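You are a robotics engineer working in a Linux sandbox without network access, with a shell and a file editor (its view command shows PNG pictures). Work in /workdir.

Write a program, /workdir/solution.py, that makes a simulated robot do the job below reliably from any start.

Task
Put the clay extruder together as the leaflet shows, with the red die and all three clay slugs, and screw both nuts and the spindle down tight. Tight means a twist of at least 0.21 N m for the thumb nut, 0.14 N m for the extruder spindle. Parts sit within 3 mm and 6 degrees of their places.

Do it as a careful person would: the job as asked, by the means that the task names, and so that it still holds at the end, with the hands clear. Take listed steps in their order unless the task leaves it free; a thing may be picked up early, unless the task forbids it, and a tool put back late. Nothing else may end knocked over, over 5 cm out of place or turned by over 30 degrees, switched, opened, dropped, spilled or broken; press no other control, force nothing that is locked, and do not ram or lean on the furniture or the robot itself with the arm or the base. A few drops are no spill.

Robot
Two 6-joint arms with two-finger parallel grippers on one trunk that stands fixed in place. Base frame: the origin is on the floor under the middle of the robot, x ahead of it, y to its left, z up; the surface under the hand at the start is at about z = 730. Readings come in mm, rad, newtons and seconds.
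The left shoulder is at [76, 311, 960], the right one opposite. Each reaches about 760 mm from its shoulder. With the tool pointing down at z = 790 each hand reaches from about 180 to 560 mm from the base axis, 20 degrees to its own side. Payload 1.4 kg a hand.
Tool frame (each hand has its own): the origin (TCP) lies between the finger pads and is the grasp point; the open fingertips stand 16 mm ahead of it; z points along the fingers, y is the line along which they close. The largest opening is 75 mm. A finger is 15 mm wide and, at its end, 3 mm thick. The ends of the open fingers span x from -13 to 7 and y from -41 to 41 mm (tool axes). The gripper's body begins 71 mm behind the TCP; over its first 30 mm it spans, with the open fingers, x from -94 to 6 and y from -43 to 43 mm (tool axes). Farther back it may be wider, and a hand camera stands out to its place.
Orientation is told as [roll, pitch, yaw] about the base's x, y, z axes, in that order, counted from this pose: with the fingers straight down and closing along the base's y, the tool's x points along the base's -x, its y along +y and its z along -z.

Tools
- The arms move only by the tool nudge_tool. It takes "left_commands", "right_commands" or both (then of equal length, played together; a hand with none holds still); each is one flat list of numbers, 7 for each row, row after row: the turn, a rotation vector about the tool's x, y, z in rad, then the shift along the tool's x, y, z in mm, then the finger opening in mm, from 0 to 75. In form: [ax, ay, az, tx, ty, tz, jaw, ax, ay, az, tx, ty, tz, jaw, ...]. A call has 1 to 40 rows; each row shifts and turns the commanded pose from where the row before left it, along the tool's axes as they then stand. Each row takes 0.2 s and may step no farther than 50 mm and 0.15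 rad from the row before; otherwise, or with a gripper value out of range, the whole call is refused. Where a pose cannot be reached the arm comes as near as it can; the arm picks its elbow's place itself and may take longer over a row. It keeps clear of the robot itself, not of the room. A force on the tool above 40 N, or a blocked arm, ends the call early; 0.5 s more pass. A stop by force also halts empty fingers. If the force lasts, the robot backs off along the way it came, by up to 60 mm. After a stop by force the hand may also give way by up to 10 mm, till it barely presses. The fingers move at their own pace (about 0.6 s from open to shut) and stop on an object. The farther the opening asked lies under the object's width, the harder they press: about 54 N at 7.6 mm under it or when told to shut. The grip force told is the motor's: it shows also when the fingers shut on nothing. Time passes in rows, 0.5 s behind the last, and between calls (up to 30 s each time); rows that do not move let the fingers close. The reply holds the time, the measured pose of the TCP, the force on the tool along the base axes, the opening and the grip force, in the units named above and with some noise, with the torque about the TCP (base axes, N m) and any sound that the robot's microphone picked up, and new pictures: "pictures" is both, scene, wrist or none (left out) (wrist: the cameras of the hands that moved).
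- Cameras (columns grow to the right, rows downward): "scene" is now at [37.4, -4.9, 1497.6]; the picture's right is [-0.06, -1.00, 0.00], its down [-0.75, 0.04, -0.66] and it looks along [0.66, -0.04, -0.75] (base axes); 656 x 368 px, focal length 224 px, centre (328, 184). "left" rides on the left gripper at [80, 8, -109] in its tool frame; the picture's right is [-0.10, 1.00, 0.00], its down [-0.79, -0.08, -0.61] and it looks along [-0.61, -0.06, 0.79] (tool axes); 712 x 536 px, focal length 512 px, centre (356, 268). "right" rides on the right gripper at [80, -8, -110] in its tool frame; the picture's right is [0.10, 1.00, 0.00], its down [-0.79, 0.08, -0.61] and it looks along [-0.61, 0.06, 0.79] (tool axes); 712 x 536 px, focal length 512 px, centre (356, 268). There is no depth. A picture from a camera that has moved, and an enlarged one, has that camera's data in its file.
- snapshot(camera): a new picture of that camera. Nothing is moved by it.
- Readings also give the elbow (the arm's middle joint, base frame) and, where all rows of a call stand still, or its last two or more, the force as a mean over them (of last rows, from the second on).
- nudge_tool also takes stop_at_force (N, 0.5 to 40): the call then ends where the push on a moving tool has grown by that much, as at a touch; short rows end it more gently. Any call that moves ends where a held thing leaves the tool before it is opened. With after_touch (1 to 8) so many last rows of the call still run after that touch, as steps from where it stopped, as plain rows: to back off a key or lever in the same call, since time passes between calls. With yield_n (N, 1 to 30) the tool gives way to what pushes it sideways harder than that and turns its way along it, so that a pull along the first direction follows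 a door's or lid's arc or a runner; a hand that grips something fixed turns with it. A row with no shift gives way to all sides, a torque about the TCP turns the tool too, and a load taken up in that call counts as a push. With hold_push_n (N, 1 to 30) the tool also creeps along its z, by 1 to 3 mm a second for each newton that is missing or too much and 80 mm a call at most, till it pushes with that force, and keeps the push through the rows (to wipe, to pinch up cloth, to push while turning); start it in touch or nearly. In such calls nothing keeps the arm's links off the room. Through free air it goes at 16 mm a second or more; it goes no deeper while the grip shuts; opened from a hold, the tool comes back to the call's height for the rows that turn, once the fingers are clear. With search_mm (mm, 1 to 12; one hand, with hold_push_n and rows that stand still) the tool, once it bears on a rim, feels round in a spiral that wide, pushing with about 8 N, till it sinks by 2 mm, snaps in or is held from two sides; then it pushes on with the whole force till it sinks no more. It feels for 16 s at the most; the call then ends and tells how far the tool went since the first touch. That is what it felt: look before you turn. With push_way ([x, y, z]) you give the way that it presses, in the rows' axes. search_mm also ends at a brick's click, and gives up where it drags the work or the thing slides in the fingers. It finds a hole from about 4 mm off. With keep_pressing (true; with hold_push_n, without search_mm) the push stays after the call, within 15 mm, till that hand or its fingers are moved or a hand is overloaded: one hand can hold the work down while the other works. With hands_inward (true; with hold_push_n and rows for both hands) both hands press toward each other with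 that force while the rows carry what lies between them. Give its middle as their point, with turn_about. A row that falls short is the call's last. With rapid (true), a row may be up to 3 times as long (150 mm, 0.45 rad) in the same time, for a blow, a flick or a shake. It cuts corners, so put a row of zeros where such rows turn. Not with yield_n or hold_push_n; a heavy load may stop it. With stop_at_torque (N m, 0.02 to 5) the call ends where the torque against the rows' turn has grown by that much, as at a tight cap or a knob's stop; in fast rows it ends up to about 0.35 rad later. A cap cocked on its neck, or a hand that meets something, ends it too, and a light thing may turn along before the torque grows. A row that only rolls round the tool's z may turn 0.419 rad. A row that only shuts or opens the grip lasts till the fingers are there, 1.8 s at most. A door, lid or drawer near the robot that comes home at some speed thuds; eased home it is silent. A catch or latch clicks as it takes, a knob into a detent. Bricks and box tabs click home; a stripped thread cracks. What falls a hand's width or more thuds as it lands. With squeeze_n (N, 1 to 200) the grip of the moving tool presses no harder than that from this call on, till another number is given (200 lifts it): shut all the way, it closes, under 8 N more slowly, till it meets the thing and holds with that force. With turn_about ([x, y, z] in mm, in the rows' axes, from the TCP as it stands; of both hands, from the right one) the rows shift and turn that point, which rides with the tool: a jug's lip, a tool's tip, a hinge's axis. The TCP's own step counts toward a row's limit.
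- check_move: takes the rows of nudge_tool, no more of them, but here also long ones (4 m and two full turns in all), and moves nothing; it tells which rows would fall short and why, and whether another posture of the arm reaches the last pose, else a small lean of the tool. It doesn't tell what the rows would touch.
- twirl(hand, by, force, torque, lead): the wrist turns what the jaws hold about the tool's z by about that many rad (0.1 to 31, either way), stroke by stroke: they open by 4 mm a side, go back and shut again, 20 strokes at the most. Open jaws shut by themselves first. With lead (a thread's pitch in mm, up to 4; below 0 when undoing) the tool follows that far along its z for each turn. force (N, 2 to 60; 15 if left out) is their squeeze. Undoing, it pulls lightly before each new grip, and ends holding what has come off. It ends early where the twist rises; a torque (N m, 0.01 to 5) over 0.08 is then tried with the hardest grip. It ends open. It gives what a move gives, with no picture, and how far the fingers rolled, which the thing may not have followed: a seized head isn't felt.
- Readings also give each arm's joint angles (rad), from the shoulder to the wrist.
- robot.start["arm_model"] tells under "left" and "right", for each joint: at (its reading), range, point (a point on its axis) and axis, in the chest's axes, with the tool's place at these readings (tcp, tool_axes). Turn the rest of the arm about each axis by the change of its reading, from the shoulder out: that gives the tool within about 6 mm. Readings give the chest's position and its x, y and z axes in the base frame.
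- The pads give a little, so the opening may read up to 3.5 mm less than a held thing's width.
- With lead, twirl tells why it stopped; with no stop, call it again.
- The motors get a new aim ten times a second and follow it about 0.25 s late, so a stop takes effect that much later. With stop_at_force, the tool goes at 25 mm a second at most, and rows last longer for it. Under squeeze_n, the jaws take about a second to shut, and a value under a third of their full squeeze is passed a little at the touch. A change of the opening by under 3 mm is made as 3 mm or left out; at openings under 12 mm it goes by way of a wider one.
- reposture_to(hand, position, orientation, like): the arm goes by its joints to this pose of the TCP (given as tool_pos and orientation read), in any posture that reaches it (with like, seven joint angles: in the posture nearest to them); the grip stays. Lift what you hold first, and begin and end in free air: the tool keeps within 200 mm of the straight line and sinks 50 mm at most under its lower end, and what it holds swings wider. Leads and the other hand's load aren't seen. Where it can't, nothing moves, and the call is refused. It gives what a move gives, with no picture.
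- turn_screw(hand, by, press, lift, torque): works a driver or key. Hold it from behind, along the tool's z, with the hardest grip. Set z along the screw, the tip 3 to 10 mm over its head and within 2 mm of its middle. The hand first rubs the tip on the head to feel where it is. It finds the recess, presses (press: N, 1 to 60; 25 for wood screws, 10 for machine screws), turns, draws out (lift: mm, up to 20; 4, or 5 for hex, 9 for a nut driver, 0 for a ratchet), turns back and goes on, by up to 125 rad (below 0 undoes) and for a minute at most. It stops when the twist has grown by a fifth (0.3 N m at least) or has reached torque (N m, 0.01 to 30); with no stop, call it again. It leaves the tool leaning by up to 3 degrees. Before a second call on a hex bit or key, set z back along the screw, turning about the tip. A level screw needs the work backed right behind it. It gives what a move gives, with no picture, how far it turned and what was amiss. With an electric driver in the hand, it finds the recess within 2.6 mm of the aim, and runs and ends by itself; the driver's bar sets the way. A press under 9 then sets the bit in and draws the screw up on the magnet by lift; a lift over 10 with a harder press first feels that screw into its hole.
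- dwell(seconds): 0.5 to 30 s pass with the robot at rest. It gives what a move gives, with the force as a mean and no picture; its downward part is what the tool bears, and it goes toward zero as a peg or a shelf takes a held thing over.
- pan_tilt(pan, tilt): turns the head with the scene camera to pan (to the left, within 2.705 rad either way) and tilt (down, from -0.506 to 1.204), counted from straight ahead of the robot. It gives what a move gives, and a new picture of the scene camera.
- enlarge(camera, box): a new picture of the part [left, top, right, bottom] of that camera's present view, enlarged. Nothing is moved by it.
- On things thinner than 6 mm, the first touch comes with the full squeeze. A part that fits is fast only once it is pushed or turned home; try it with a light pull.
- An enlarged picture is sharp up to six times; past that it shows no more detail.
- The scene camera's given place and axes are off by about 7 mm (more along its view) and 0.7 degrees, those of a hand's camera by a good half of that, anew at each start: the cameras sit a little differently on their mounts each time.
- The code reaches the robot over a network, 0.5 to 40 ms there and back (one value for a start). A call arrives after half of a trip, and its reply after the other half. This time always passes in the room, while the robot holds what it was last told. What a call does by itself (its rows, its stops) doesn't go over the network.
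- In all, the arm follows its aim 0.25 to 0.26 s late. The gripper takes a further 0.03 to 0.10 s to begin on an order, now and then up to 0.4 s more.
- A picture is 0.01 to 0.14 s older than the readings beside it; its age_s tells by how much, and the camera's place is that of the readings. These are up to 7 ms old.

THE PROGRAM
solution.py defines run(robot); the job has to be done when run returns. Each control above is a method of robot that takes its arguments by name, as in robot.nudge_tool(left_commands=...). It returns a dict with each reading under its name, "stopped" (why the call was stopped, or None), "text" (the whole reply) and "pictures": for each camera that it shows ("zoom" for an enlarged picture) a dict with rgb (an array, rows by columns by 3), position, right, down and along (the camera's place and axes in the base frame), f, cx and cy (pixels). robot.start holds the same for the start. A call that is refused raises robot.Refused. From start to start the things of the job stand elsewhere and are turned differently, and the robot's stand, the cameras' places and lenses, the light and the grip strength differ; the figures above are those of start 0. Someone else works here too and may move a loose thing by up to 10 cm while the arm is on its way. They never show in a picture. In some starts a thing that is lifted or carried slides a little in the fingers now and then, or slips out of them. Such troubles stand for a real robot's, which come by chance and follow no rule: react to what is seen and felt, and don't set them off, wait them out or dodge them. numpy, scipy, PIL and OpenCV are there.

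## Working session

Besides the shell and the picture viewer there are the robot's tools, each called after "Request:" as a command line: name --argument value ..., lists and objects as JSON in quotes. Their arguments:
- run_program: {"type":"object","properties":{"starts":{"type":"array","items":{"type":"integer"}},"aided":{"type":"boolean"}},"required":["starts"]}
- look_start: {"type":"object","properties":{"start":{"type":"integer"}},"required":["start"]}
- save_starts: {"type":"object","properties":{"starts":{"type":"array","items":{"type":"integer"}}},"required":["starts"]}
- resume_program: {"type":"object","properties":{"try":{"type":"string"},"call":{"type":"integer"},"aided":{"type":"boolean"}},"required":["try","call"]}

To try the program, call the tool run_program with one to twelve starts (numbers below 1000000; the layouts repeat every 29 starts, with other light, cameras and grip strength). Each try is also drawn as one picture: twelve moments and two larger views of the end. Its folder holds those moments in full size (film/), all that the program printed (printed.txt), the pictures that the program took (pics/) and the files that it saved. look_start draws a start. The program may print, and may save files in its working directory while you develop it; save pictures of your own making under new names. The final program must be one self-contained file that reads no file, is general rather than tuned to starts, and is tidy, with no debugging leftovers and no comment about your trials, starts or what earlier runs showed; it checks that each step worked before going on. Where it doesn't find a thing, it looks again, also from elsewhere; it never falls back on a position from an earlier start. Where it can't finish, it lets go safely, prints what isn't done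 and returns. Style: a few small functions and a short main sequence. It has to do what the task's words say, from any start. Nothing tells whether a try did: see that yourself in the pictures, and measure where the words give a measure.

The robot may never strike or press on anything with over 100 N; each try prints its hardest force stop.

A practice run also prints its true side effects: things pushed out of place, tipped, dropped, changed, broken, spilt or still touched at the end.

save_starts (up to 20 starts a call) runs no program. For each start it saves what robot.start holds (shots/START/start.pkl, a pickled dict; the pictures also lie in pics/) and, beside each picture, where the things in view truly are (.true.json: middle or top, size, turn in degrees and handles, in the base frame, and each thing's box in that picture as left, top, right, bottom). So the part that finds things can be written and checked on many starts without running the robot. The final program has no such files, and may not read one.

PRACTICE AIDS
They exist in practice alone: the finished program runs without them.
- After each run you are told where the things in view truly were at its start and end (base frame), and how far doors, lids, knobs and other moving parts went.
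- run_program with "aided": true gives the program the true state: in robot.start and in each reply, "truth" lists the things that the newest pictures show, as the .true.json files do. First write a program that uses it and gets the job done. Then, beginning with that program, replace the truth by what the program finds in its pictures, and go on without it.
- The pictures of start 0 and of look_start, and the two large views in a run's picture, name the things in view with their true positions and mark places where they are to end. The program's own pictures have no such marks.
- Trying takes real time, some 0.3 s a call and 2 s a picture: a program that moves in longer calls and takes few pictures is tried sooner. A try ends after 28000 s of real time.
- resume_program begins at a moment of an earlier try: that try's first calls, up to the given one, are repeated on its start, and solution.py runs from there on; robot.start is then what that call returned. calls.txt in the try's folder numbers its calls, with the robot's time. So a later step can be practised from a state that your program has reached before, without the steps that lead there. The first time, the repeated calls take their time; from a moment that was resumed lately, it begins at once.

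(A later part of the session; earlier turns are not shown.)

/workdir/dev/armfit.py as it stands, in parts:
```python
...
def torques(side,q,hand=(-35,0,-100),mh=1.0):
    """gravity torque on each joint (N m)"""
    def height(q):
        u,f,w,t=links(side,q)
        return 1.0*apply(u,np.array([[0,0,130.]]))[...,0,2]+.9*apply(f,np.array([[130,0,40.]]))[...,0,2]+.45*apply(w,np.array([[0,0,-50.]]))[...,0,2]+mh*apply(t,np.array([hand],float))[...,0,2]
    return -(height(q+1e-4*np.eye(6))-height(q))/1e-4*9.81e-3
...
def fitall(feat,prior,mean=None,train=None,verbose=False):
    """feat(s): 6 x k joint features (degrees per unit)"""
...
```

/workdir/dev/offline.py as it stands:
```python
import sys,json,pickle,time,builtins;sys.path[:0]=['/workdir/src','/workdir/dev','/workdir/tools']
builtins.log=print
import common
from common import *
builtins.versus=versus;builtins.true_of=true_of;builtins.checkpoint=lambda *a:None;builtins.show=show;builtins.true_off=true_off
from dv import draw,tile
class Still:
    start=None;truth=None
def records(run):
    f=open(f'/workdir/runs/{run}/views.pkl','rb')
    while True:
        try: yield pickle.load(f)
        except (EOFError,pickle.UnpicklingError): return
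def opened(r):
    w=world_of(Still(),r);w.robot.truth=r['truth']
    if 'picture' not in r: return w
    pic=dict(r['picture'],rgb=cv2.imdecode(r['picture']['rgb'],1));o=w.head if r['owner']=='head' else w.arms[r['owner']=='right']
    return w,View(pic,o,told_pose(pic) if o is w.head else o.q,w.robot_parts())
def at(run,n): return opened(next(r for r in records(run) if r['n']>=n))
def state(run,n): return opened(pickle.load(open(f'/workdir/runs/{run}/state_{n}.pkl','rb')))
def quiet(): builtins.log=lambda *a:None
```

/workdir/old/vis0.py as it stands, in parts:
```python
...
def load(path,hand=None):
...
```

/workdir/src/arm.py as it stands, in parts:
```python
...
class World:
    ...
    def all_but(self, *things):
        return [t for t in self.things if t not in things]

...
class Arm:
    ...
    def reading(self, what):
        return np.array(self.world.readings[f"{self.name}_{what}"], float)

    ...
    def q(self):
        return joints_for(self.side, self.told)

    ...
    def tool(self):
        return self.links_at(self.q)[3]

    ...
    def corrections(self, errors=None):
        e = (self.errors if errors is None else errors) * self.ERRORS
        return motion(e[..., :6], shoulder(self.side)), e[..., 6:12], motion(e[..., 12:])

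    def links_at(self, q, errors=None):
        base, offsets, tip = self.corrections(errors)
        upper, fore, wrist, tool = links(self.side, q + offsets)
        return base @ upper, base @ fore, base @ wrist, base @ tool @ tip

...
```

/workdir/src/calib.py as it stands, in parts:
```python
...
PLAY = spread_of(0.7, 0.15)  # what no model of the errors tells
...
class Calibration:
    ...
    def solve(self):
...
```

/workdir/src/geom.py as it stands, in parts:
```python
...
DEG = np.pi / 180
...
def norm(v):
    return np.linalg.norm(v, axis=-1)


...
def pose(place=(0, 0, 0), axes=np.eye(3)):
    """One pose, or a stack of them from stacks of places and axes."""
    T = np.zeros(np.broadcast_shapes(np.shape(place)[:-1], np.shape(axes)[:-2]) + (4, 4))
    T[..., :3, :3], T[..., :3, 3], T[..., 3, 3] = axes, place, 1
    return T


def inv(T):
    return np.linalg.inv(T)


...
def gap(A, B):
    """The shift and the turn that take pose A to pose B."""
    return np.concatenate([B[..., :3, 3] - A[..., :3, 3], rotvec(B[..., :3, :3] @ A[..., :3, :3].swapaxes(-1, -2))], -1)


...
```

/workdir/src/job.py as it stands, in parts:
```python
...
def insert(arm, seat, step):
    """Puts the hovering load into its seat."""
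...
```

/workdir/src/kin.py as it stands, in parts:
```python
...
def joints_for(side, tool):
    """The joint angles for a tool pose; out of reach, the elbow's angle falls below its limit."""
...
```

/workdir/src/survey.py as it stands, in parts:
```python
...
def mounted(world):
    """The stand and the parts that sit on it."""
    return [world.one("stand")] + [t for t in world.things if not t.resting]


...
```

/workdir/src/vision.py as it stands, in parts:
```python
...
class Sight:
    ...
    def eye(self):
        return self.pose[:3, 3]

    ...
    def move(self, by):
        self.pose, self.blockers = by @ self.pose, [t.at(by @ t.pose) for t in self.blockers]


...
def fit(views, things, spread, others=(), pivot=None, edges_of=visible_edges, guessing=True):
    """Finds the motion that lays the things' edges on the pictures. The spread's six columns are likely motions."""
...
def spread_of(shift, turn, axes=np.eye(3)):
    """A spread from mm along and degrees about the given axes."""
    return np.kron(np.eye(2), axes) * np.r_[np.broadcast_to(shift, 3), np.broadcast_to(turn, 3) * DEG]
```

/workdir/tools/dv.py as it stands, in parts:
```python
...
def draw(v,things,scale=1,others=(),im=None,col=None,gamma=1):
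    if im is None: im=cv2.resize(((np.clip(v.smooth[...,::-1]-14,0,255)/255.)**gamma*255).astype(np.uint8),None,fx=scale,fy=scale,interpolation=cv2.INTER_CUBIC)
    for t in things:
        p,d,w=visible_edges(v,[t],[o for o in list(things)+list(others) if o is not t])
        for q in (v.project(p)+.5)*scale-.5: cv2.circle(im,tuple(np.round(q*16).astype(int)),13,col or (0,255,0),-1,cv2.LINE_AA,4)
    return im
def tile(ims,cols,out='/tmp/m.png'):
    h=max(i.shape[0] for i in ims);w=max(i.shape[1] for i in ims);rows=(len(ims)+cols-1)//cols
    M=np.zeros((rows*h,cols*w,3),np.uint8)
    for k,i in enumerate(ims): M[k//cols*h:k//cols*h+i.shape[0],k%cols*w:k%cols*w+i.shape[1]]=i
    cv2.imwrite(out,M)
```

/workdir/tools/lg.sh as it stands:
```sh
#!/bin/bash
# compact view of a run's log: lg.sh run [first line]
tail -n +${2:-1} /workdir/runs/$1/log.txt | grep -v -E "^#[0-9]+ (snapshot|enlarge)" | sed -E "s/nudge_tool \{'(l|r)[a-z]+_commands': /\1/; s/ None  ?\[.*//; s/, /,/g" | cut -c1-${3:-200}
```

View /tmp/m.png

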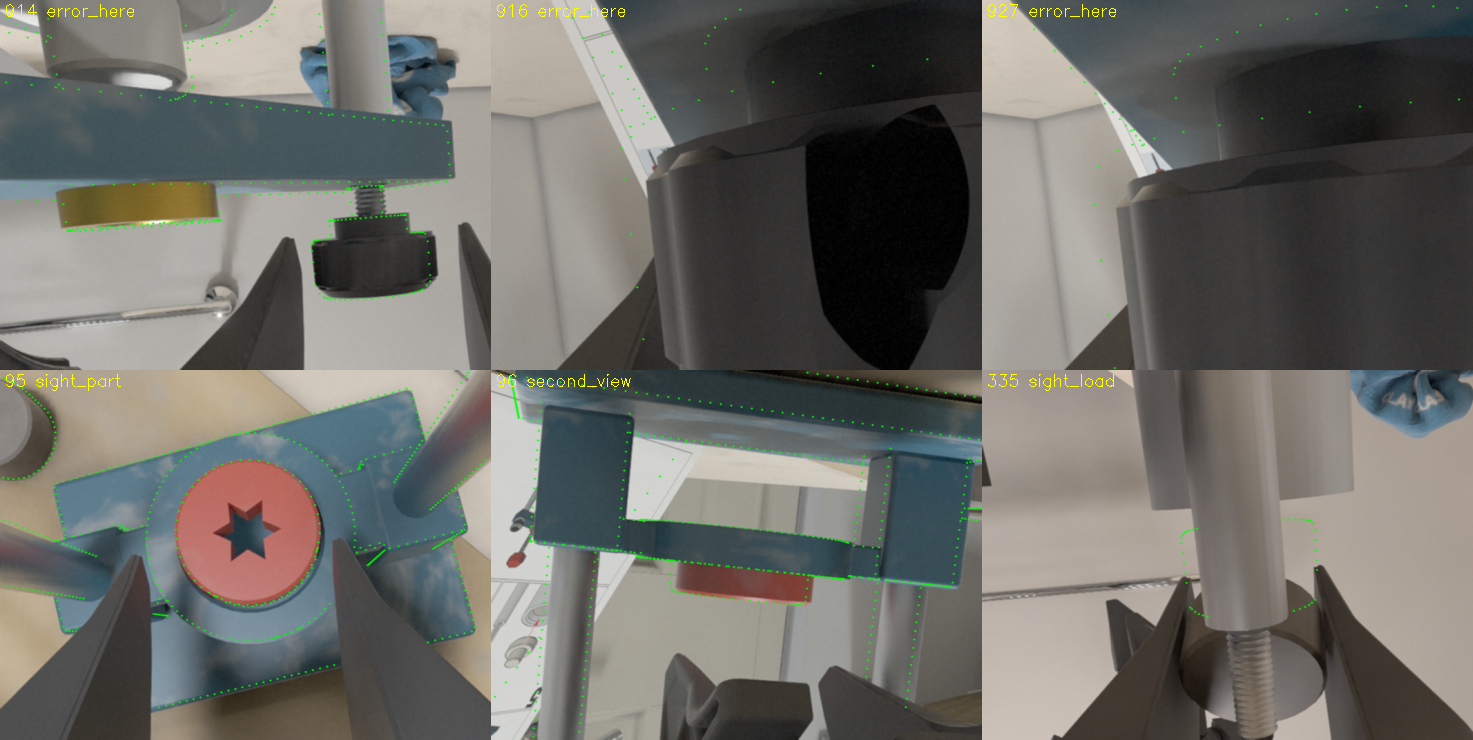

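```bash
cd /workdir; tools/lg.sh 034_start11 1240 220 | grep -v -E "^  (follow|seed)" | sed -n '/CHECKPOINT mounted/,$p' | head -48;
```

```text
CHECKPOINT mounted 598 256
ARC left 40.0 152 (np.int64(4),np.float64(55.0))
#599 r21} t=892.5 [278.1,-430.6,995.8] F[0.7,-0.9,0.1] M[-0.04,0.02,0.0] o=75.0 g=0.0
#600 l1} t=893.4 [509.7,90.6,982.6] F[-0.5,0.7,-0.6] M[-0.03,-0.01,-0.03] o=42.0 g=0.1
#601 l13} t=896.6 [484.7,59.1,991.6] F[-0.7,1.7,-1.3] M[-0.01,0.02,0.03] o=42.0 g=0.1
  anchor left 0.88 [ 1.15 -0.75  0.24  0.09  0.01 -0.11] [0.09 0.14 0.59]
  knob 0.75 [-0.72  0.98 -0.12 -0.42 -0.57 -0.  ] 181.5 TRUE [ 0.4  0.2 -0. ] yaw -173.0 tilt 0 stand ([468.0,87.0,834.0],-173.0,0)
#603 l10} t=899.6 [516.0,80.0,949.5] F[-1.7,1.7,-1.3] M[0.01,-0.01,-0.01] o=42.0 g=0.1
#604 l18} t=903.9 [525.7,95.3,951.3] F[-1.3,0.4,-1.8] M[-0.04,0.01,0.05] o=42.0 g=0.0
  anchor left 0.44 [ 6.79 -1.15  9.47 -0.24 -1.36 -0.54] [0.07 0.12 0.36]
TROUBLE the nut isn't on its thread
#606 l1} t=905.2 [524.7,95.0,952.6] F[-2.4,0.3,-0.8] M[0.03,0.01,0.01] o=48.0 g=0.1
#607 l10} t=907.9 [564.5,111.1,985.5] F[-4.9,-0.8,-2.3] M[-0.12,-0.51,-0.05] o=48.0 g=0.1 None left hand out of reach,approached as far as the arm can: row 10 (row 10: joint 4 at its end (1 is at the shoulder); short by 
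TROUBLE the left arm was stopped: out of reach
#608 l1} t=908.8 [561.4,111.9,983.8] F[1.0,-0.1,-1.8] M[-0.09,-0.42,0.01] o=54.0 g=0.0
#609 r1} t=909.6 [277.5,-430.2,995.6] F[0.1,-0.9,0.1] M[-0.01,-0.01,-0.04] o=75.0 g=0.0
ARC left 40.0 152 (np.int64(13),np.float64(55.0))
#610 l1} t=911.3 [568.0,110.4,986.9] F[-4.5,-0.2,-2.8] M[-0.13,-0.5,-0.05] o=41.0 g=0.0
#611 l19} t=915.7 [439.6,92.2,1003.9] F[-1.7,0.7,-0.3] M[-0.02,-0.03,-0.03] o=41.0 g=0.1
  anchor left 0.24 [ 0.05 -0.09  0.47  0.09 -0.06 -0.06] [0.16 0.21 0.99]
  knob 0.49 [ 0.55  1.84  4.29 -0.1  -0.16  0.  ] 181.5 TRUE [ 0.2 -0.1  0.1] yaw 155.0 tilt 0 stand ([477.0,101.0,834.0],175.0,0)
#613 l15} t=919.7 [513.5,84.8,958.7] F[-0.5,0.4,0.3] M[0.01,0.0,-0.03] o=41.0 g=0.0
#614 l13} t=923.0 [531.6,95.3,955.3] F[-2.0,0.9,-1.9] M[0.02,0.06,-0.04] o=41.1 g=1.2
  anchor left 0.3 [ 0.87 -3.78 -0.2  -0.27 -0.52  0.45] [0.1  0.15 0.41]
  knob 0.37 [ 0.46 -0.03 -0.54 -0.07 -0.06  0.  ] 183.6 TRUE [ 0.2 -0.1 -2.1] yaw 145.0 tilt 0 stand ([477.0,101.0,834.0],175.0,0)
#616 l10} t=926.0 [515.2,88.6,960.3] F[1.9,-0.5,0.6] M[-0.02,-0.01,-0.06] o=41.0 g=0.5
  anchor left 0.24 [ 0.25 -0.11 -0.08 -0.01  0.1   0.06] [0.14 0.21 0.76]
  knob 0.41 [-0.43 -0.37 -1.94 -0.05 -0.1  -0.  ] 183.3 TRUE [ 0.2 -0.1 -1.8] yaw 146.0 tilt 0 stand ([477.0,101.0,834.0],175.0,0)
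#618 l10} t=928.9 [521.7,74.8,951.3] F[-0.6,-0.1,-0.5] M[0.07,0.1,0.06] o=41.1 g=0.5
  anchor left 0.27 [ 1.97 -1.34  0.25 -0.07  0.06 -0.09] [0.13 0.2  0.6 ]
TROUBLE the nut isn't on its thread
#620 l1} t=930.2 [516.7,77.6,949.3] F[-2.0,2.2,-1.4] M[-0.04,-0.01,-0.02] o=47.1 g=0.0
#621 l10} t=932.4 [546.5,58.1,981.2] F[0.1,-0.3,-1.7] M[-0.27,-0.35,-0.03] o=47.1 g=0.0 None left hand out of reach,approached as far as the arm can: row 8 (row 8: joint 4 at its end (1 is at the shoulder); short by 5.0 
TROUBLE the left arm was stopped: out of reach
#622 l1} t=933.3 [549.2,56.6,983.5] F[-2.6,3.0,-2.8] M[-0.25,-0.38,0.02] o=53.0 g=0.0
#623 l10} t=934.3 [544.9,60.5,984.0] F[0.1,0.6,-1.2] M[-0.26,-0.4,0.01] o=53.0 g=0.1 None left hand out of reach,approached as far as the arm can: row 2 (row 2: joint 4 at its end (1 is at the shoulder); short by 4.0 mm 
TROUBLE the left arm was stopped: out of reach
#624 l1} t=935.0 [544.0,61.1,983.6] F[1.1,-0.3,0.2] M[-0.24,-0.36,-0.02] o=59.0 g=0.1
#625 l10} t=936.0 [539.9,64.6,986.8] F[0.1,-0.2,-0.7] M[-0.19,-0.31,0.01] o=59.0 g=0.1 None left hand out of reach,approached as far as the arm can: row 2 (row 2: joint 4 at its end (1 is at the shoulder); short by 4.0 m
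TROUBLE the left arm was stopped: out of reach
#626 l20} t=937.9 [499.7,257.9,1010.9] F[-3.2,1.6,-2.1] M[-0.03,-0.25,0.01] o=59.0 g=0.1 None left hand out of reach,approached as far as the arm can: row 7 (row 7: joint 4 at its end (1 is at the shoulder); short by 18.
TROUBLE the left arm was stopped: out of reach
#627 l1} t=938.9 [499.5,257.1,1011.4] F[0.0,0.4,-0.5] M[-0.09,-0.25,-0.03] o=65.0 g=0.2
#628 r1} t=939.6 [277.4,-430.2,995.7] F[0.1,0.9,0.1] M[0.01,0.03,-0.03] o=75.0 g=0.1
#629 l12} t=942.5 [264.0,434.5,1018.0] F[1.5,0.3,0.0] M[-0.03,0.02,0.03] o=65.0 g=0.0
```

```bash
cd /workdir; tools/lg.sh 034_start9 1340 200 | grep -v -E "^  (follow|seed)" | sed -n '/CHECKPOINT mounted/,$p' | head -32; echo ...;  tools/lg.sh 034_start9 1500 200 | head -40
```

```text
CHECKPOINT mounted 647 238
ARC right 50.0 144 (np.int64(20),np.float64(55.0))
#648 l19} t=896.4 [271.7,423.6,996.8] F[0.0,0.8,-0.5] M[-0.02,-0.02,0.0] o=74.9 g=0.0
#649 r1} t=897.3 [495.0,-49.3,979.4] F[-0.7,-1.0,-0.7] M[0.04,0.01,-0.02] o=41.9 g=0.2
#650 r4} t=898.6 [465.0,-60.3,985.0] F[0.2,0.4,-0.5] M[-0.01,0.0,0.01] o=41.9 g=0.0
  anchor right 0.73 [ 0.07  2.66  0.84 -0.3  -0.31  0.05] [0.06 0.09 0.48]
  knob 0.83 [ 0.25 -0.52 -0.37  0.13 -0.1   0.  ] 181.5 TRUE [0.9 0.9 0. ] yaw -21.0 tilt 0 stand ([517.0,11.0,834.0],-94.0,0)
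#652 r10} t=901.4 [505.0,-42.5,952.0] F[-2.1,-1.0,-0.7] M[-0.01,0.01,0.0] o=41.9 g=0.0
#653 r9} t=903.9 [506.2,-32.0,948.5] F[-1.3,-2.0,-0.5] M[0.05,0.06,0.0] o=41.9 g=0.0
  anchor right 0.84 [ 1.25  2.58 -0.38 -0.26 -0.13  0.33] [0.06 0.1  0.27]
  knob 0.9 [-0.55 -0.79  0.19 -0.03 -0.02  0.  ] 181.3 TRUE [0.9 0.9 0.2] yaw -21.0 tilt 0 stand ([517.0,11.0,834.0],-94.0,0)
#655 r10} t=906.6 [504.9,-42.9,952.1] F[0.9,1.4,0.3] M[-0.04,0.02,-0.01] o=41.9 g=0.0
  anchor right 0.72 [-0.01  0.9   1.44 -0.15 -0.11 -0.09] [0.06 0.09 0.41]
  knob 0.83 [-0.08  0.15 -0.27  0.02 -0.09  0.  ] 181.4 TRUE [0.9 0.9 0.1] yaw -21.0 tilt 0 stand ([517.0,11.0,834.0],-94.0,0)
#657 r10} t=909.5 [515.5,-46.6,946.6] F[-2.7,-0.8,-0.1] M[-0.01,0.0,-0.01] o=41.9 g=0.0
  anchor right 0.71 [ 2.27 -0.56  2.78  0.44 -0.34  0.63] [0.06 0.1  0.4 ]
  knob 0.8 [-0.49 -0.2   0.25  0.21  0.04  0.  ] 181.3 TRUE [0.9 0.9 0.2] yaw -21.0 tilt 0 stand ([517.0,11.0,834.0],-94.0,0)
  errors [ 2.32 -0.49  2.79  0.01  0.87  1.44  1.27  2.53 -0.37]
#659 r1} t=910.5 [518.6,-49.8,949.8] F[-2.7,-0.4,-0.1] M[0.0,0.02,0.03] o=41.9 g=0.1
#660 r1,'squeeze_n': 22} t=911.8 [516.7,-50.7,950.2] F[2.5,-0.2,2.3] M[-0.07,0.01,0.01] o=29.2 g=18.7
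#661 r19,'stop_at_torque': 0.2} t=916.4 [506.7,-33.8,948.0] F[-2.4,-2.1,1.6] M[0.12,-0.02,-0.01] o=29.2 g=19.1
#662 r1} t=917.4 [507.0,-32.6,945.8] F[-0.8,-1.2,-0.6] M[0.0,0.0,0.02] o=42.1 g=0.1
  STROKE 0 True 144.0
#663 r19} t=921.7 [517.8,-50.5,949.2] F[-3.6,-0.6,-1.3] M[-0.03,-0.02,-0.01] o=42.1 g=0.2
  anchor right 0.66 [ 4.99  0.78  7.    0.68 -0.45  0.54] [0.07 0.11 0.48]
  knob 0.76 [-0.41 -0.17  0.26  0.03 -0.55 -0.  ] 180.9 TRUE [ 0.9  0.9 -0.4] yaw -164.0 tilt 0 stand ([517.0,11.0,834.0],-94.0,0)
  errors [3.7  0.2  4.89 1.38 1.56 3.55 2.64 3.23 1.73]
#665 r1} t=922.7 [520.8,-48.6,949.3] F[-2.7,-0.2,-0.5] M[0.02,-0.05,-0.03] o=42.1 g=0.2
#666 r1,'squeeze_n': 22} t=924.3 [517.2,-49.6,949.1] F[3.7,0.8,0.5] M[-0.08,0.04,-0.02] o=29.3 g=18.4
#667 r19,'stop_at_torque': 0.2} t=928.6 [507.4,-34.0,946.4] F[-1.1,-3.2,-0.1] M[0.05,0.03,0.04] o=29.3 g=17.8
#668 r1} t=929.5 [508.2,-32.5,945.3] F[1.4,0.8,0.8] M[0.03,0.03,0.01] o=42.3 g=0.1
  STROKE 1 True 144.0
...
  errors [2.62 0.24 3.47 0.31 1.6  2.12 1.57 3.26 0.31]
#725 r1} t=1044.6 [516.3,-49.5,947.6] F[3.1,0.2,0.5] M[0.01,0.05,-0.01] o=42.1 g=0.0
#726 r1,'squeeze_n': 22} t=1045.9 [515.9,-50.1,949.1] F[3.1,0.4,3.1] M[-0.1,0.15,0.02] o=29.0 g=19.5
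#727 r19,'stop_at_torque': 0.2} t=1050.2 [506.5,-32.8,947.3] F[0.1,-1.0,-0.8] M[-0.01,0.0,0.04] o=28.8 g=19.3
#728 r1} t=1051.1 [506.7,-32.4,944.7] F[0.1,1.4,0.1] M[-0.07,-0.01,0.0] o=41.8 g=0.1
  STROKE 11 True 144.0
#729 r19} t=1055.5 [518.7,-48.9,946.8] F[-2.2,0.4,-1.0] M[-0.04,0.01,-0.03] o=41.8 g=0.1
  anchor right 0.62 [ 5.68  0.71  6.7   0.78 -0.2   0.6 ] [0.07 0.12 0.47]
  knob 0.84 [-0.7  -0.48 -2.97  0.16 -0.62 -0.  ] 178.7 TRUE [-1.1 -0.1 -3.2] yaw 39.0 tilt 0 stand ([518.0,12.0,834.0],-93.0,0)
  errors [4.17 0.55 5.08 1.86 1.91 3.74 3.11 3.57 1.92]
#731 r1} t=1056.5 [518.6,-49.4,947.4] F[-2.0,-0.4,-1.2] M[-0.03,-0.01,0.01] o=41.8 g=0.1
#732 r1,'squeeze_n': 22} t=1058.0 [516.8,-49.5,947.0] F[-2.4,-0.5,0.6] M[0.01,-0.05,0.01] o=29.0 g=18.7
#733 r19,'stop_at_torque': 0.2} t=1062.3 [507.8,-34.2,945.3] F[-2.8,-3.0,-0.4] M[0.03,-0.06,0.05] o=29.0 g=19.1
#734 r1} t=1063.2 [508.2,-32.6,944.7] F[-0.9,-1.7,-0.6] M[-0.02,-0.01,0.06] o=41.9 g=0.1
  STROKE 12 True 144.0
#735 r19} t=1067.7 [518.4,-49.8,946.2] F[-1.3,-0.1,-0.9] M[0.0,0.0,-0.01] o=41.9 g=0.0
  anchor right 0.64 [ 5.17  0.78  6.79  0.77 -0.11  0.64] [0.07 0.12 0.49]
  knob 0.79 [-0.56 -0.3  -1.56 -0.06 -0.5   0.  ] 176.7 TRUE [-1.1 -0.1 -2.2] yaw -104.0 tilt 0 stand ([518.0,12.0,834.0],-93.0,0)
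  errors [4.68 0.73 5.94 2.37 2.09 4.59 3.63 3.75 2.78]
#737 r1} t=1068.7 [521.3,-48.7,947.8] F[-1.6,-1.0,-0.1] M[0.02,0.0,0.0] o=41.9 g=0.1
#738 r1,'squeeze_n': 22} t=1070.4 [517.0,-50.3,946.6] F[1.6,0.1,1.7] M[-0.04,0.09,0.05] o=29.0 g=18.3
#739 r19,'stop_at_torque': 0.2} t=1074.7 [508.1,-34.2,944.8] F[-1.8,-2.5,-1.0] M[-0.02,-0.07,0.02] o=29.2 g=18.6
#740 r1} t=1075.6 [509.3,-31.8,944.1] F[-0.6,-1.2,0.1] M[0.02,0.01,0.04] o=41.9 g=0.0
  STROKE 13 True 144.0
#741 r19} t=1080.0 [521.3,-48.7,946.6] F[-2.4,0.0,-1.6] M[0.03,-0.03,0.0] o=41.9 g=0.1
  anchor right 0.59 [ 6.26  2.78  7.68  0.17 -0.37  1.02] [0.08 0.13 0.56]
  knob 0.82 [-0.93 -0.38 -0.16  1.04 -0.53 -0.  ] 175.4 TRUE [-1.1 -0.1 -0.9] yaw 112.0 tilt 0 stand ([518.0,12.0,834.0],-93.0,0)
  errors [5.5  1.77 6.81 3.19 3.13 5.46 4.45 4.79 3.65]
#743 r1} t=1081.0 [531.5,-43.1,953.7] F[-11.2,-4.2,2.2] M[0.12,-0.41,0.08] o=43.0 g=4.3
#744 r1,'squeeze_n': 22} t=1082.5 [524.3,-44.7,946.9] F[-7.9,-3.8,-0.5] M[0.17,-0.51,0.01] o=28.6 g=17.7
#745 r19,'stop_at_torque': 0.2} t=1086.8 [514.3,-44.3,946.8] F[0.8,1.7,2.2] M[-0.05,0.04,-0.13] o=28.4 g=19.7 stopped in row 18 (right hand): the torque grew by the amount asked; the commanded pose is
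#746 r1} t=1087.7 [513.6,-43.7,945.7] F[1.0,1.2,-0.1] M[-0.02,-0.02,0.02] o=42.5 g=0.0
  STROKE 14 False 131.99999999999997
#747 r17} t=1091.7 [523.8,-43.6,950.5] F[-2.5,0.3,1.6] M[-0.07,-0.04,-0.02] o=42.5 g=0.0
  anchor right 0.26 [ 2.3   0.18 -2.94 -0.28  0.09 -0.22] [0.12 0.2  0.73]
TROUBLE the nut isn't on its thread
#749 l1} t=1092.8 [271.9,423.3,997.1] F[-0.4,0.2,-0.2] M[0.01,-0.03,-0.03] o=74.9 g=0.0
#750 r1} t=1094.5 [529.7,-41.3,939.9] F[-6.6,-1.0,-1.2] M[0.05,-0.19,-0.01] o=49.7 g=2.2 None right hand out of reach,approached as far as the arm can: row 1 (row 1: the arm can't take that pose from 
#751 r10} t=1097.1 [507.9,-49.4,978.8] F[-2.1,-0.1,0.8] M[-0.06,-0.01,0.0] o=49.1 g=0.0
TROUBLE no hand can turn the nut
```

```bash
cd /workdir; export OMP_NUM_THREADS=1; ls /tmp/arm_* ; cat > /tmp/a.py <<'E'
import sys;sys.path.insert(0,'/workdir/dev')
from armfit import *
fitall(None,[],train=['calibrate'])
L=[(norm(s['e'][:3]),run,s) for run,rows in D for s in rows]
L.sort(key=lambda l:-l[0])
for e,run,s in L[:32]:
    P=pose(s['piv'])
    dq=np.linalg.solve(s['Jq'].T@s['W'].T@s['W']@s['Jq']+np.eye(6)*.1,s['Jq'].T@s['W'].T@s['W']@s['e'])
    print(run[4:],s['n'],s['by'][:9],s['arm'],f'{e:.1f}','q',s['q'].round(2),'dq',dq.round(1),'tau',torques(s['side'],s['q'])[1:].round(2),'M',s['M'].round(1))
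E
python /tmp/a.py
```

```text
/tmp/arm_033_start17.pkl
/tmp/arm_033_start2.pkl
/tmp/arm_033_start22.pkl
/tmp/arm_034_start1.pkl
/tmp/arm_034_start11.pkl
/tmp/arm_034_start13.pkl
/tmp/arm_034_start14.pkl
/tmp/arm_034_start15.pkl
/tmp/arm_034_start18.pkl
/tmp/arm_034_start24.pkl
/tmp/arm_034_start4.pkl
/tmp/arm_034_start5.pkl
/tmp/arm_034_start7.pkl
/tmp/arm_034_start9.pkl
pos [2.03 3.7  9.14] chi [ 4.33  7.78 13.73] 
start24 813 error_her 1 16.8 q [ 0.23  1.17  0.47  0.78  0.48 -0.84] dq [ 0.3 -0.5  3.4 -0.2 -0.2 -0.5] tau [12.3   5.52  0.81  0.41  0.  ] M [-0.1  0.   0. ]
start9 670 error_her 1 15.0 q [ 0.3   1.02  0.53  1.44  0.68 -1.43] dq [ 0.2 -1.9  6.1 -2.2  0.3  1. ] tau [11.09  4.81  0.2   0.45  0.  ] M [-0. -0. -0.]
start24 819 error_her 1 14.9 q [ 0.23  1.13  0.59  0.7   0.47 -0.83] dq [ 0.1  0.7  0.9  1.1 -0.3 -0.4] tau [12.23  5.57  0.81  0.41  0.  ] M [-0.  -0.  -0.1]
start11 605 error_her 0 13.1 q [-0.25  0.87  0.76  1.34  2.32  1.46] dq [-0.1 -3.6  8.3 -4.6 -0.6 -2.4] tau [10.56  4.93  0.23 -0.37 -0.01] M [-0.  0.  0.]
start1 294 sight_loa 0 10.2 q [-0.41  0.59  1.55  0.16  1.6   0.01] dq [-0.2  1.9 -3.6  1.8  0.6  0.6] tau [ 9.77  5.7   1.14 -0.01  0.  ] M [-0.  -0.1 -0. ]
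start1 312 sight_loa 0 9.3 q [-0.41  0.54  1.71 -0.05  1.6   0.02] dq [-0.3  1.6 -3.   1.6  0.1 -0. ] tau [ 9.39  5.63  1.25 -0.01  0.  ] M [ 0.  -0.1  0. ]
start9 664 error_her 1 9.2 q [ 0.31  0.98  0.62  1.39  0.69 -1.42] dq [ 0.2 -1.5  4.3 -2.2  0.2  1.2] tau [10.97  4.87  0.21  0.44  0.  ] M [-0. -0. -0.]
start15 238 second_vi 1 8.0 q [ 0.62  0.19  2.15 -0.09  1.23  0.15] dq [ 0.4 -1.8  1.9 -0.2  1.1  1.1] tau [ 6.73  5.32  1.15  0.14 -0.03] M [0. 0. 0.]
start24 807 error_her 1 7.3 q [ 0.24  1.09  0.67  0.66  0.49 -0.81] dq [ 0.2  0.4  0.3  0.6 -0.2 -0.3] tau [12.14  5.6   0.82  0.41  0.  ] M [ 0. -0.  0.]
start24 475 second_vi 1 6.4 q [ 0.39  0.44  1.29  0.76  1.23 -0.43] dq [ 0.8 -1.5  2.1 -1.1  1.5  2.2] tau [8.81 5.65 0.88 0.14 0.  ] M [ 0. -0.  0.]
start22 730 second_vi 0 6.1 q [-1.09  0.25  1.49  1.22  1.18 -1.11] dq [-0.9  1.2 -1.3  0.9 -0.7 -1.9] tau [ 6.86  5.02  0.25  0.17 -0.  ] M [ 0.  0. -0.]
start2 421 second_vi 0 6.1 q [0.07 1.09 0.85 1.29 2.77 1.71] dq [-0.5  3.6 -6.6  5.  -0.1  2.2] tau [11.2   4.66 -0.1  -0.57 -0.  ] M [0.1 0.  0. ]
start7 809 sight_loa 1 5.9 q [ 1.16  0.71  1.01  1.01  2.42 -2.01] dq [ 0.4  0.3 -1.6  1.5  0.1 -0. ] tau [10.15  5.32  0.56 -0.5   0.01] M [-0. -0. -0.]
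start2 414 second_vi 0 5.5 q [0.05 0.9  1.29 1.16 2.66 1.75] dq [-0.2  2.3 -4.   3.5 -0.2  2.2] tau [ 9.99  4.21 -0.26 -0.52  0.  ] M [ 0. -0.  0.]
start11 333 second_vi 1 5.4 q [ 0.37  0.62  1.85 -0.24  0.51 -0.61] dq [ 1.  -1.6  3.6 -5.7  3.   4.7] tau [9.09 4.8  0.99 0.33 0.  ] M [ 0.  0. -0.]
start22 710 second_vi 0 5.2 q [-1.04  0.17  1.43  1.16  1.03 -0.58] dq [-1.1  1.2 -1.4  1.5 -1.2 -2.1] tau [ 6.38  5.17  0.51  0.27 -0.02] M [-0. -0. -0.]
start7 774 second_vi 1 5.2 q [1.12 0.14 1.54 0.91 1.91 0.89] dq [ 0.8  1.3 -2.1  1.8  0.8  1.5] tau [ 6.53  5.52  0.78 -0.13 -0.02] M [-0.  0.  0.]
start5 318 look_at 1 5.0 q [ 0.63  0.34  2.07  0.38  1.52 -0.09] dq [ 0.5 -0.1 -0.2  0.1 -0.3  0.3] tau [ 6.91  4.47  0.47  0.02 -0.  ] M [-0.  0. -0.]
start24 477 sight_loa 0 5.0 q [-0.39  0.64  1.34  0.23  2.03  0.39] dq [-0.   0.6 -0.8  1.5  0.9  0.9] tau [10.32  5.91  1.18 -0.16 -0.  ] M [0. 0. 0.]
start17 357 approach 0 4.9 q [-0.65  0.24  2.    0.04  1.13 -0.46] dq [-0.3 -0.8  0.7  0.4  0.  -0.5] tau [7.24 5.51 1.13 0.16 0.01] M [-0. -0.  0.]
start7 464 second_vi 1 4.9 q [1.17 0.44 1.1  1.28 1.95 1.05] dq [ 0.6  1.  -1.4  1.   0.3  1.5] tau [ 8.19  5.05  0.46 -0.16 -0.01] M [0. 0. 0.]
start7 939 error_her 0 4.9 q [-0.35  0.44  1.15  1.4   2.11  1.3 ] dq [ 0.3 -0.6  0.   0.4 -0.4  0.1] tau [ 8.01  4.86  0.2  -0.26 -0.  ] M [-0.  0.  0.]
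start22 510 second_vi 0 4.9 q [-0.72  0.22  1.75  0.47  1.57  0.03] dq [-1.1  0.6 -1.5  1.9 -1.8 -1.7] tau [ 7.31  5.69  0.96  0.   -0.  ] M [ 0.  0. -0.]
start1 914 error_her 0 4.8 q [-0.24  1.03  0.69  0.77  2.46  0.74] dq [-0.4  2.3 -4.5  2.8  0.2  0.7] tau [11.88  5.56  0.8  -0.37  0.  ] M [0. 0. 0.]
start9 108 look_at 0 4.8 q [ 0.12  0.3   2.46 -0.48  2.24  0.43] dq [1.1 0.1 0.2 0.3 1.4 0.3] tau [ 6.11  3.93  1.07 -0.24  0.  ] M [0. 0. 0.]
start2 470 second_vi 0 4.8 q [-0.89  0.03  1.67  0.81  1.18 -0.79] dq [-1.1  0.3 -0.3  0.5 -1.3 -1.6] tau [5.88 5.63 0.88 0.15 0.02] M [ 0.1 -0.   0. ]
start14 85 second_vi 1 4.7 q [-0.36  0.58  1.94  1.1   0.56 -1.89] dq [-0.8 -0.1 -0.1  0.8  0.4 -0.8] tau [ 7.09  3.05 -0.61  0.45 -0.02] M [-0.  0.  0.]
start24 239 second_vi 1 4.7 q [0.52 0.57 1.15 0.93 1.64 0.18] dq [-0.7  0.4 -0.3  0.1 -1.  -1.7] tau [ 9.43  5.43  0.67 -0.03 -0.  ] M [ 0.  0. -0.]
start17 212 second_vi 1 4.6 q [ 0.51  0.39  2.31 -0.76  1.26 -0.1 ] dq [-1.3  0.6 -0.8  0.7 -2.7 -1.2] tau [ 7.32  4.51  1.43  0.07 -0.  ] M [ 0.  0. -0.]
start1 856 second_vi 1 4.6 q [ 0.65  0.25  1.67  0.42  1.37 -0.19] dq [-0.5 -0.3 -0.5  1.4 -0.5 -0.2] tau [ 7.66  5.84  1.08  0.08 -0.  ] M [ 0.  0. -0.]
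start7 672 second_vi 1 4.5 q [ 0.83  0.08  1.99  0.1   1.33 -0.09] dq [ 1.1 -0.3 -0.3  0.9  1.9  1. ] tau [ 6.52  5.89  1.25  0.08 -0.01] M [ 0.  0. -0.]
start13 227 sight_par 0 4.5 q [-0.63  0.49  1.44  0.41  1.38 -0.14] dq [ 0.4  0.2  0.7 -1.4  0.4 -0.4] tau [ 9.3   5.84  1.08  0.08 -0.  ] M [-0. -0.  0.]
```

```bash
cd /workdir; export OMP_NUM_THREADS=1; cat > /tmp/a.py <<'E'
import sys;sys.path.insert(0,'/workdir/dev')
from offline import *
quiet()
for run,lo,hi in (('034_start9',650,748),('034_start11',600,606)):
  for r in records(run):
    if r['n']<lo or r['by']!='error_here': continue
    if r['n']>hi: break
    w,v=opened(r);a=v.owner
    grp=[t for t in mounted(w) if t.kind not in('nut','spindle')]
    f=fit([v],grp,spread_of(5,1),w.all_but(*grp),pivot=a.tool[:3,3])
    true=inv(f.move)@a.tool
    qr=np.delete(a.reading('joint angles'),2)
    base,offs,tip=a.corrections()
    qt=joints_for(a.side,inv(base)@true@inv(tip))
    print(r['n'],round(f.score,2),'read',qr.round(3),'mine',(a.q-qr).round(3),'true',qt.round(3),'dq',((qt-a.q-offs)/DEG).round(1),a.reading('wrist_force'),a.reading('wrist_torque'))
  print('offs',offs/DEG, a.errors)
print(pickle.load(open('/workdir/shots/0/start.pkl','rb'))['arm_model']['right'])
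E
python /tmp/a.py
```

```text
651 0.74 read [0.57 0.16 1.86 0.22 1.71 0.14] mine [ 0.  0. -0.  0.  0.  0.] true [0.56 0.17 1.86 0.26 1.71 0.14] dq [-0.5 -0.2  0.1  0.3 -0.5  0.2] [ 0.2  0.4 -0.5] [-0.01  0.    0.01]
654 0.85 read [0.73 0.93 0.71 1.33 2.43 1.42] mine [-0. -0. -0.  0.  0. -0.] true [0.72 0.93 0.72 1.37 2.43 1.42] dq [-0.2 -0.4  0.5  0.4 -0.2  0.7] [-1.3 -2.  -0.5] [0.05 0.06 0.  ]
656 0.7 read [0.52 0.34 1.77 0.1  1.57 0.02] mine [ 0.  0. -0.  0. -0. -0.] true [0.51 0.35 1.78 0.14 1.54 0.01] dq [-0.5 -0.1  0.1  0.3 -1.1 -0. ] [0.9 1.4 0.3] [-0.04  0.02 -0.01]
658 0.72 read [ 0.31  0.95  0.69  1.33  0.69 -1.39] mine [ 0. -0.  0. -0.  0.  0.] true [ 0.31  0.96  0.69  1.36  0.69 -1.38] dq [ 0.1  0.3  0.1 -0.1 -0.1  1.3] [-2.7 -0.8 -0.1] [-0.01  0.   -0.01]
664 0.69 read [ 0.3   0.98  0.61  1.4   0.69 -1.42] mine [ 0.   -0.    0.01 -0.01  0.    0.  ] true [ 0.3   0.96  0.69  1.38  0.7  -1.4 ] dq [ 0.2 -1.5  4.3 -2.4  0.3  1.3] [-3.6 -0.6 -1.3] [-0.03 -0.02 -0.01]
670 0.67 read [ 0.3   1.02  0.53  1.44  0.68 -1.43] mine [ 0.   -0.    0.01 -0.    0.    0.  ] true [ 0.3   1.    0.64  1.42  0.68 -1.41] dq [ 0.2 -2.   6.3 -2.7  0.3  1.2] [-1.5 -0.1 -0.7] [-0.01 -0.01 -0.01]
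676 0.74 read [ 0.31  0.99  0.61  1.41  0.69 -1.41] mine [-0. -0.  0. -0. -0.  0.] true [ 0.3   0.97  0.68  1.4   0.69 -1.4 ] dq [ 0.3 -1.4  4.2 -2.2  0.2  1.3] [-2.6 -0.9 -0.6] [0.05 0.02 0.01]
682 0.68 read [ 0.3   1.01  0.55  1.42  0.69 -1.42] mine [ 0.  0. -0.  0. -0. -0.] true [ 0.3   0.98  0.67  1.4   0.7  -1.4 ] dq [ 0.3 -2.4  7.  -3.4  0.5  1.4] [-1.5 -0.1 -0.3] [-0.02 -0.01  0.  ]
688 0.75 read [ 0.31  0.95  0.67  1.36  0.69 -1.41] mine [ 0.    0.   -0.01  0.    0.   -0.  ] true [ 0.31  0.94  0.73  1.36  0.7  -1.39] dq [ 0.2 -1.5  3.8 -2.5  0.2  1.4] [-1.4  0.7 -0.6] [-0.01  0.   -0.01]
694 0.7 read [ 0.3   1.    0.59  1.41  0.69 -1.42] mine [-0.   -0.    0.01 -0.01 -0.    0.  ] true [ 0.3   0.98  0.66  1.4   0.69 -1.4 ] dq [ 0.2 -1.2  3.7 -1.9  0.3  1.2] [-2.9 -0.2 -0.3] [-0.02 -0.01 -0.04]
700 0.68 read [ 0.3   0.99  0.59  1.4   0.68 -1.42] mine [ 0.  0. -0.  0. -0. -0.] true [ 0.3   0.98  0.67  1.39  0.69 -1.41] dq [ 0.2 -1.5  4.7 -2.3  0.3  1.3] [-2.5 -0.7 -0.9] [0.01 0.01 0.01]
706 0.64 read [ 0.3   1.02  0.53  1.43  0.69 -1.42] mine [ 0. -0.  0. -0.  0.  0.] true [ 0.3   0.97  0.69  1.38  0.69 -1.4 ] dq [ 0.4 -3.4  8.8 -4.6  0.5  1.5] [-2.1 -0.1  0.9] [-0.02 -0.02  0.03]
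712 0.71 read [ 0.3   0.99  0.6   1.4   0.68 -1.41] mine [ 0. -0. -0. -0.  0.  0.] true [ 0.3   0.99  0.66  1.4   0.68 -1.38] dq [ 0.4 -0.7  3.4 -1.9 -0.2  1.9] [-2.2  0.6 -1.4] [0.02 0.01 0.01]
718 0.65 read [ 0.3   1.    0.57  1.41  0.69 -1.42] mine [ 0. -0.  0. -0. -0. -0.] true [ 0.3   0.93  0.77  1.32  0.69 -1.4 ] dq [ 0.2 -4.8 11.  -7.1  0.1  1.8] [-3.5  0.   0.1] [ 0.01 -0.01  0.02]
724 0.65 read [ 0.3   1.02  0.55  1.43  0.68 -1.42] mine [ 0.   -0.01  0.01 -0.01  0.    0.  ] true [ 0.3   0.99  0.65  1.41  0.69 -1.41] dq [ 0.2 -1.8  5.6 -2.5  0.3  1.2] [-2.6 -0.2 -0.9] [ 0.06  0.   -0.01]
730 0.69 read [ 0.31  0.99  0.62  1.38  0.69 -1.41] mine [-0.    0.   -0.01  0.   -0.   -0.  ] true [ 0.31  0.96  0.7   1.37  0.69 -1.39] dq [ 0.3 -2.   5.3 -3.   0.4  1.6] [-2.2  0.4 -1. ] [-0.04  0.01 -0.03]
736 0.68 read [ 0.3   1.    0.59  1.41  0.68 -1.42] mine [-0.    0.   -0.01  0.01  0.   -0.  ] true [ 0.3   0.97  0.69  1.39  0.69 -1.4 ] dq [ 0.2 -2.3  5.9 -3.5  0.3  1.6] [-1.3 -0.1 -0.9] [ 0.    0.   -0.01]
742 0.66 read [ 0.3   1.    0.59  1.4   0.67 -1.42] mine [-0.  0. -0.  0. -0. -0.] true [ 0.3   0.98  0.69  1.38  0.68 -1.41] dq [ 0.3 -2.2  6.  -3.1  0.4  1.5] [-2.4  0.  -1.6] [ 0.03 -0.03  0.  ]
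748 0.53 read [ 0.31  1.05  0.48  1.45  0.67 -1.44] mine [-0.   -0.    0.01 -0.   -0.    0.  ] true [ 0.31  0.9   0.85  1.23  0.66 -1.35] dq [  0.7  -9.1  20.8 -14.1  -0.3   5.5] [-2.5  0.3  1.6] [-0.07 -0.04 -0.02]
offs [-0.34  0.51 -0.    1.91  0.02 -0.43] [-0.01  0.01 -0.16 -0.57 -0.58 -0.24 -0.34  0.51 -0.    0.96  0.01 -0.14 -0.23  0.5   0.21  0.18  0.17 -0.24]
602 0.9 read [0.64 0.65 0.98 1.2  2.18 1.19] mine [-1.28  0.   -0.    0.   -1.22 -2.38] true [-0.64  0.64  1.    1.27  0.92 -1.2 ] dq [ 0.1 -0.5  0.7 -0.2  0.3 -0.3] [-0.7  1.7 -1.3] [-0.01  0.02  0.03]
605 0.77 read [ 0.26  0.87  0.76  1.34  0.83 -1.46] mine [-0.51  0.   -0.    0.    1.49  2.93] true [-0.26  0.8   0.93  1.33  2.26  1.42] dq [-0.2 -3.7  8.4 -4.7 -0.6 -2.3] [-1.3  0.4 -1.8] [-0.04  0.01  0.05]
offs [-0.01 -0.05  0.83  3.83 -2.41 -0.07] [ 1.46 -0.44 -0.49  0.8  -0.23 -0.   -0.01 -0.05  0.83  1.91 -1.2  -0.02 -0.73  0.26 -0.51  0.23 -0.04 -0.11]
{'at': [0.57317, 0.33249, 0.0, 1.42279, 1.38178, 1.56573, 0.57264], 'range': [[-2.58309, 3.01942], [-1.53589, 2.05949], [0.0, 0.0], [0.03491, 3.05433], [-1.53589, 1.53589], [0.03491, 3.10669], [-2.05949, 2.05949]], 'point': [[60.0, -300.0, -40.9], [76.8, -289.1, 0.0], [76.8, -289.1, 0.0], [149.2, -242.4, 249.5], [360.8, -105.8, 263.6], [394.3, -84.3, 189.8], [361.1, -105.4, 154.3]], 'axis': [[0.0, 0.0, 1.0], [-0.5423, 0.8402, 0.0], [0.0, 0.0, 0.0], [-0.5423, 0.8402, 0.0], [-0.5423, 0.8402, 0.0], [-0.8402, -0.5423, -0.0045], [0.001, 0.0067, -1.0]], 'slides': [False, False, False, False, False, False, False], 'tcp': [317.2, -104.6, 23.2], 'tool_axes': [[-1.0, -0.0005, -0.001], [-0.0005, 1.0, 0.0067], [0.001, 0.0067, -1.0]]}
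```

```bash
cd /workdir; export OMP_NUM_THREADS=1; cat > /tmp/a.py <<'E'
import sys;sys.path.insert(0,'/workdir/dev')
from offline import *
quiet();ims=[]
for run,ns in (('034_start9',(658,670,718,748)),('034_start11',(605,))):
  for r in records(run):
    if r['n']>max(ns): break
    if r['n'] not in ns: continue
    w,v=opened(r);a=v.owner;piv=a.tool[:3,3]
    grp=[t for t in mounted(w) if t.kind not in('nut','spindle')]
    Jq=gap(pose(piv),a.links_at(a.q+1e-4*np.eye(6))[3]@inv(a.tool)@pose(piv)).T*1e4
    S=Jq*(np.array([.4,.4,.4,3,3,3])*DEG);S=np.linalg.cholesky(S@S.T+PLAY**2)
    f=fit([v],grp,S,w.all_but(*grp),pivot=piv)
    true=inv(f.move)@a.tool
    qr=np.delete(a.reading('joint angles'),2)
    base,offs,tip=a.corrections()
    qt=joints_for(a.side,inv(base)@true@inv(tip))
    print(r['n'],round(f.score,2),gap(a.tool,true)/[1,1,1,DEG,DEG,DEG],'read',a.q.round(3),'true',qt.round(3),'dq',((qt-a.q-offs)/DEG).round(1))
    v.move(inv(f.move));im=draw(v,mounted(w),1,(),gamma=.7);s=min(370/im.shape[0],500/im.shape[1]);ims.append(cv2.resize(im,None,fx=s,fy=s,interpolation=cv2.INTER_AREA))
tile(ims,3)
E
python /tmp/a.py
```

```text
658 0.73 [-1.8   1.21 -3.08 -0.14  1.52 -0.75] read [ 0.32  0.94  0.69  1.33  0.69 -1.39] true [ 0.31  0.96  0.69  1.37  0.69 -1.37] dq [ 0.1  0.5 -0.1  0.1 -0.2  1.4]
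670 0.69 [ -7.61  -1.06 -11.82  -0.77   3.53  -0.58] read [ 0.3   1.02  0.53  1.44  0.68 -1.43] true [ 0.3   1.04  0.56  1.48  0.67 -1.42] dq [ 0.1  0.6  1.5  0.6 -0.2  1. ]
718 0.71 [-5.39  0.28 -8.49 -0.51  2.75 -0.73] read [ 0.31  1.    0.58  1.41  0.69 -1.42] true [ 0.3   1.02  0.59  1.45  0.69 -1.41] dq [ 0.1  0.5  1.   0.2 -0.2  1.4]
748 0.59 [-11.59   3.24 -13.62  -1.44   5.46  -1.7 ] read [ 0.31  1.05  0.49  1.45  0.67 -1.44] true [ 0.32  1.07  0.53  1.48  0.67 -1.38] dq [ 0.7  0.4  2.3 -0.1 -0.   3.8]
605 0.64 [-7.89  1.34 -8.93  1.38  2.13 -0.86] read [-0.26  0.87  0.76  1.34  2.32  1.46] true [-0.26  0.89  0.78  1.45  2.26  1.48] dq [-0.3  0.9  0.1  1.9 -0.8  0.8]
```

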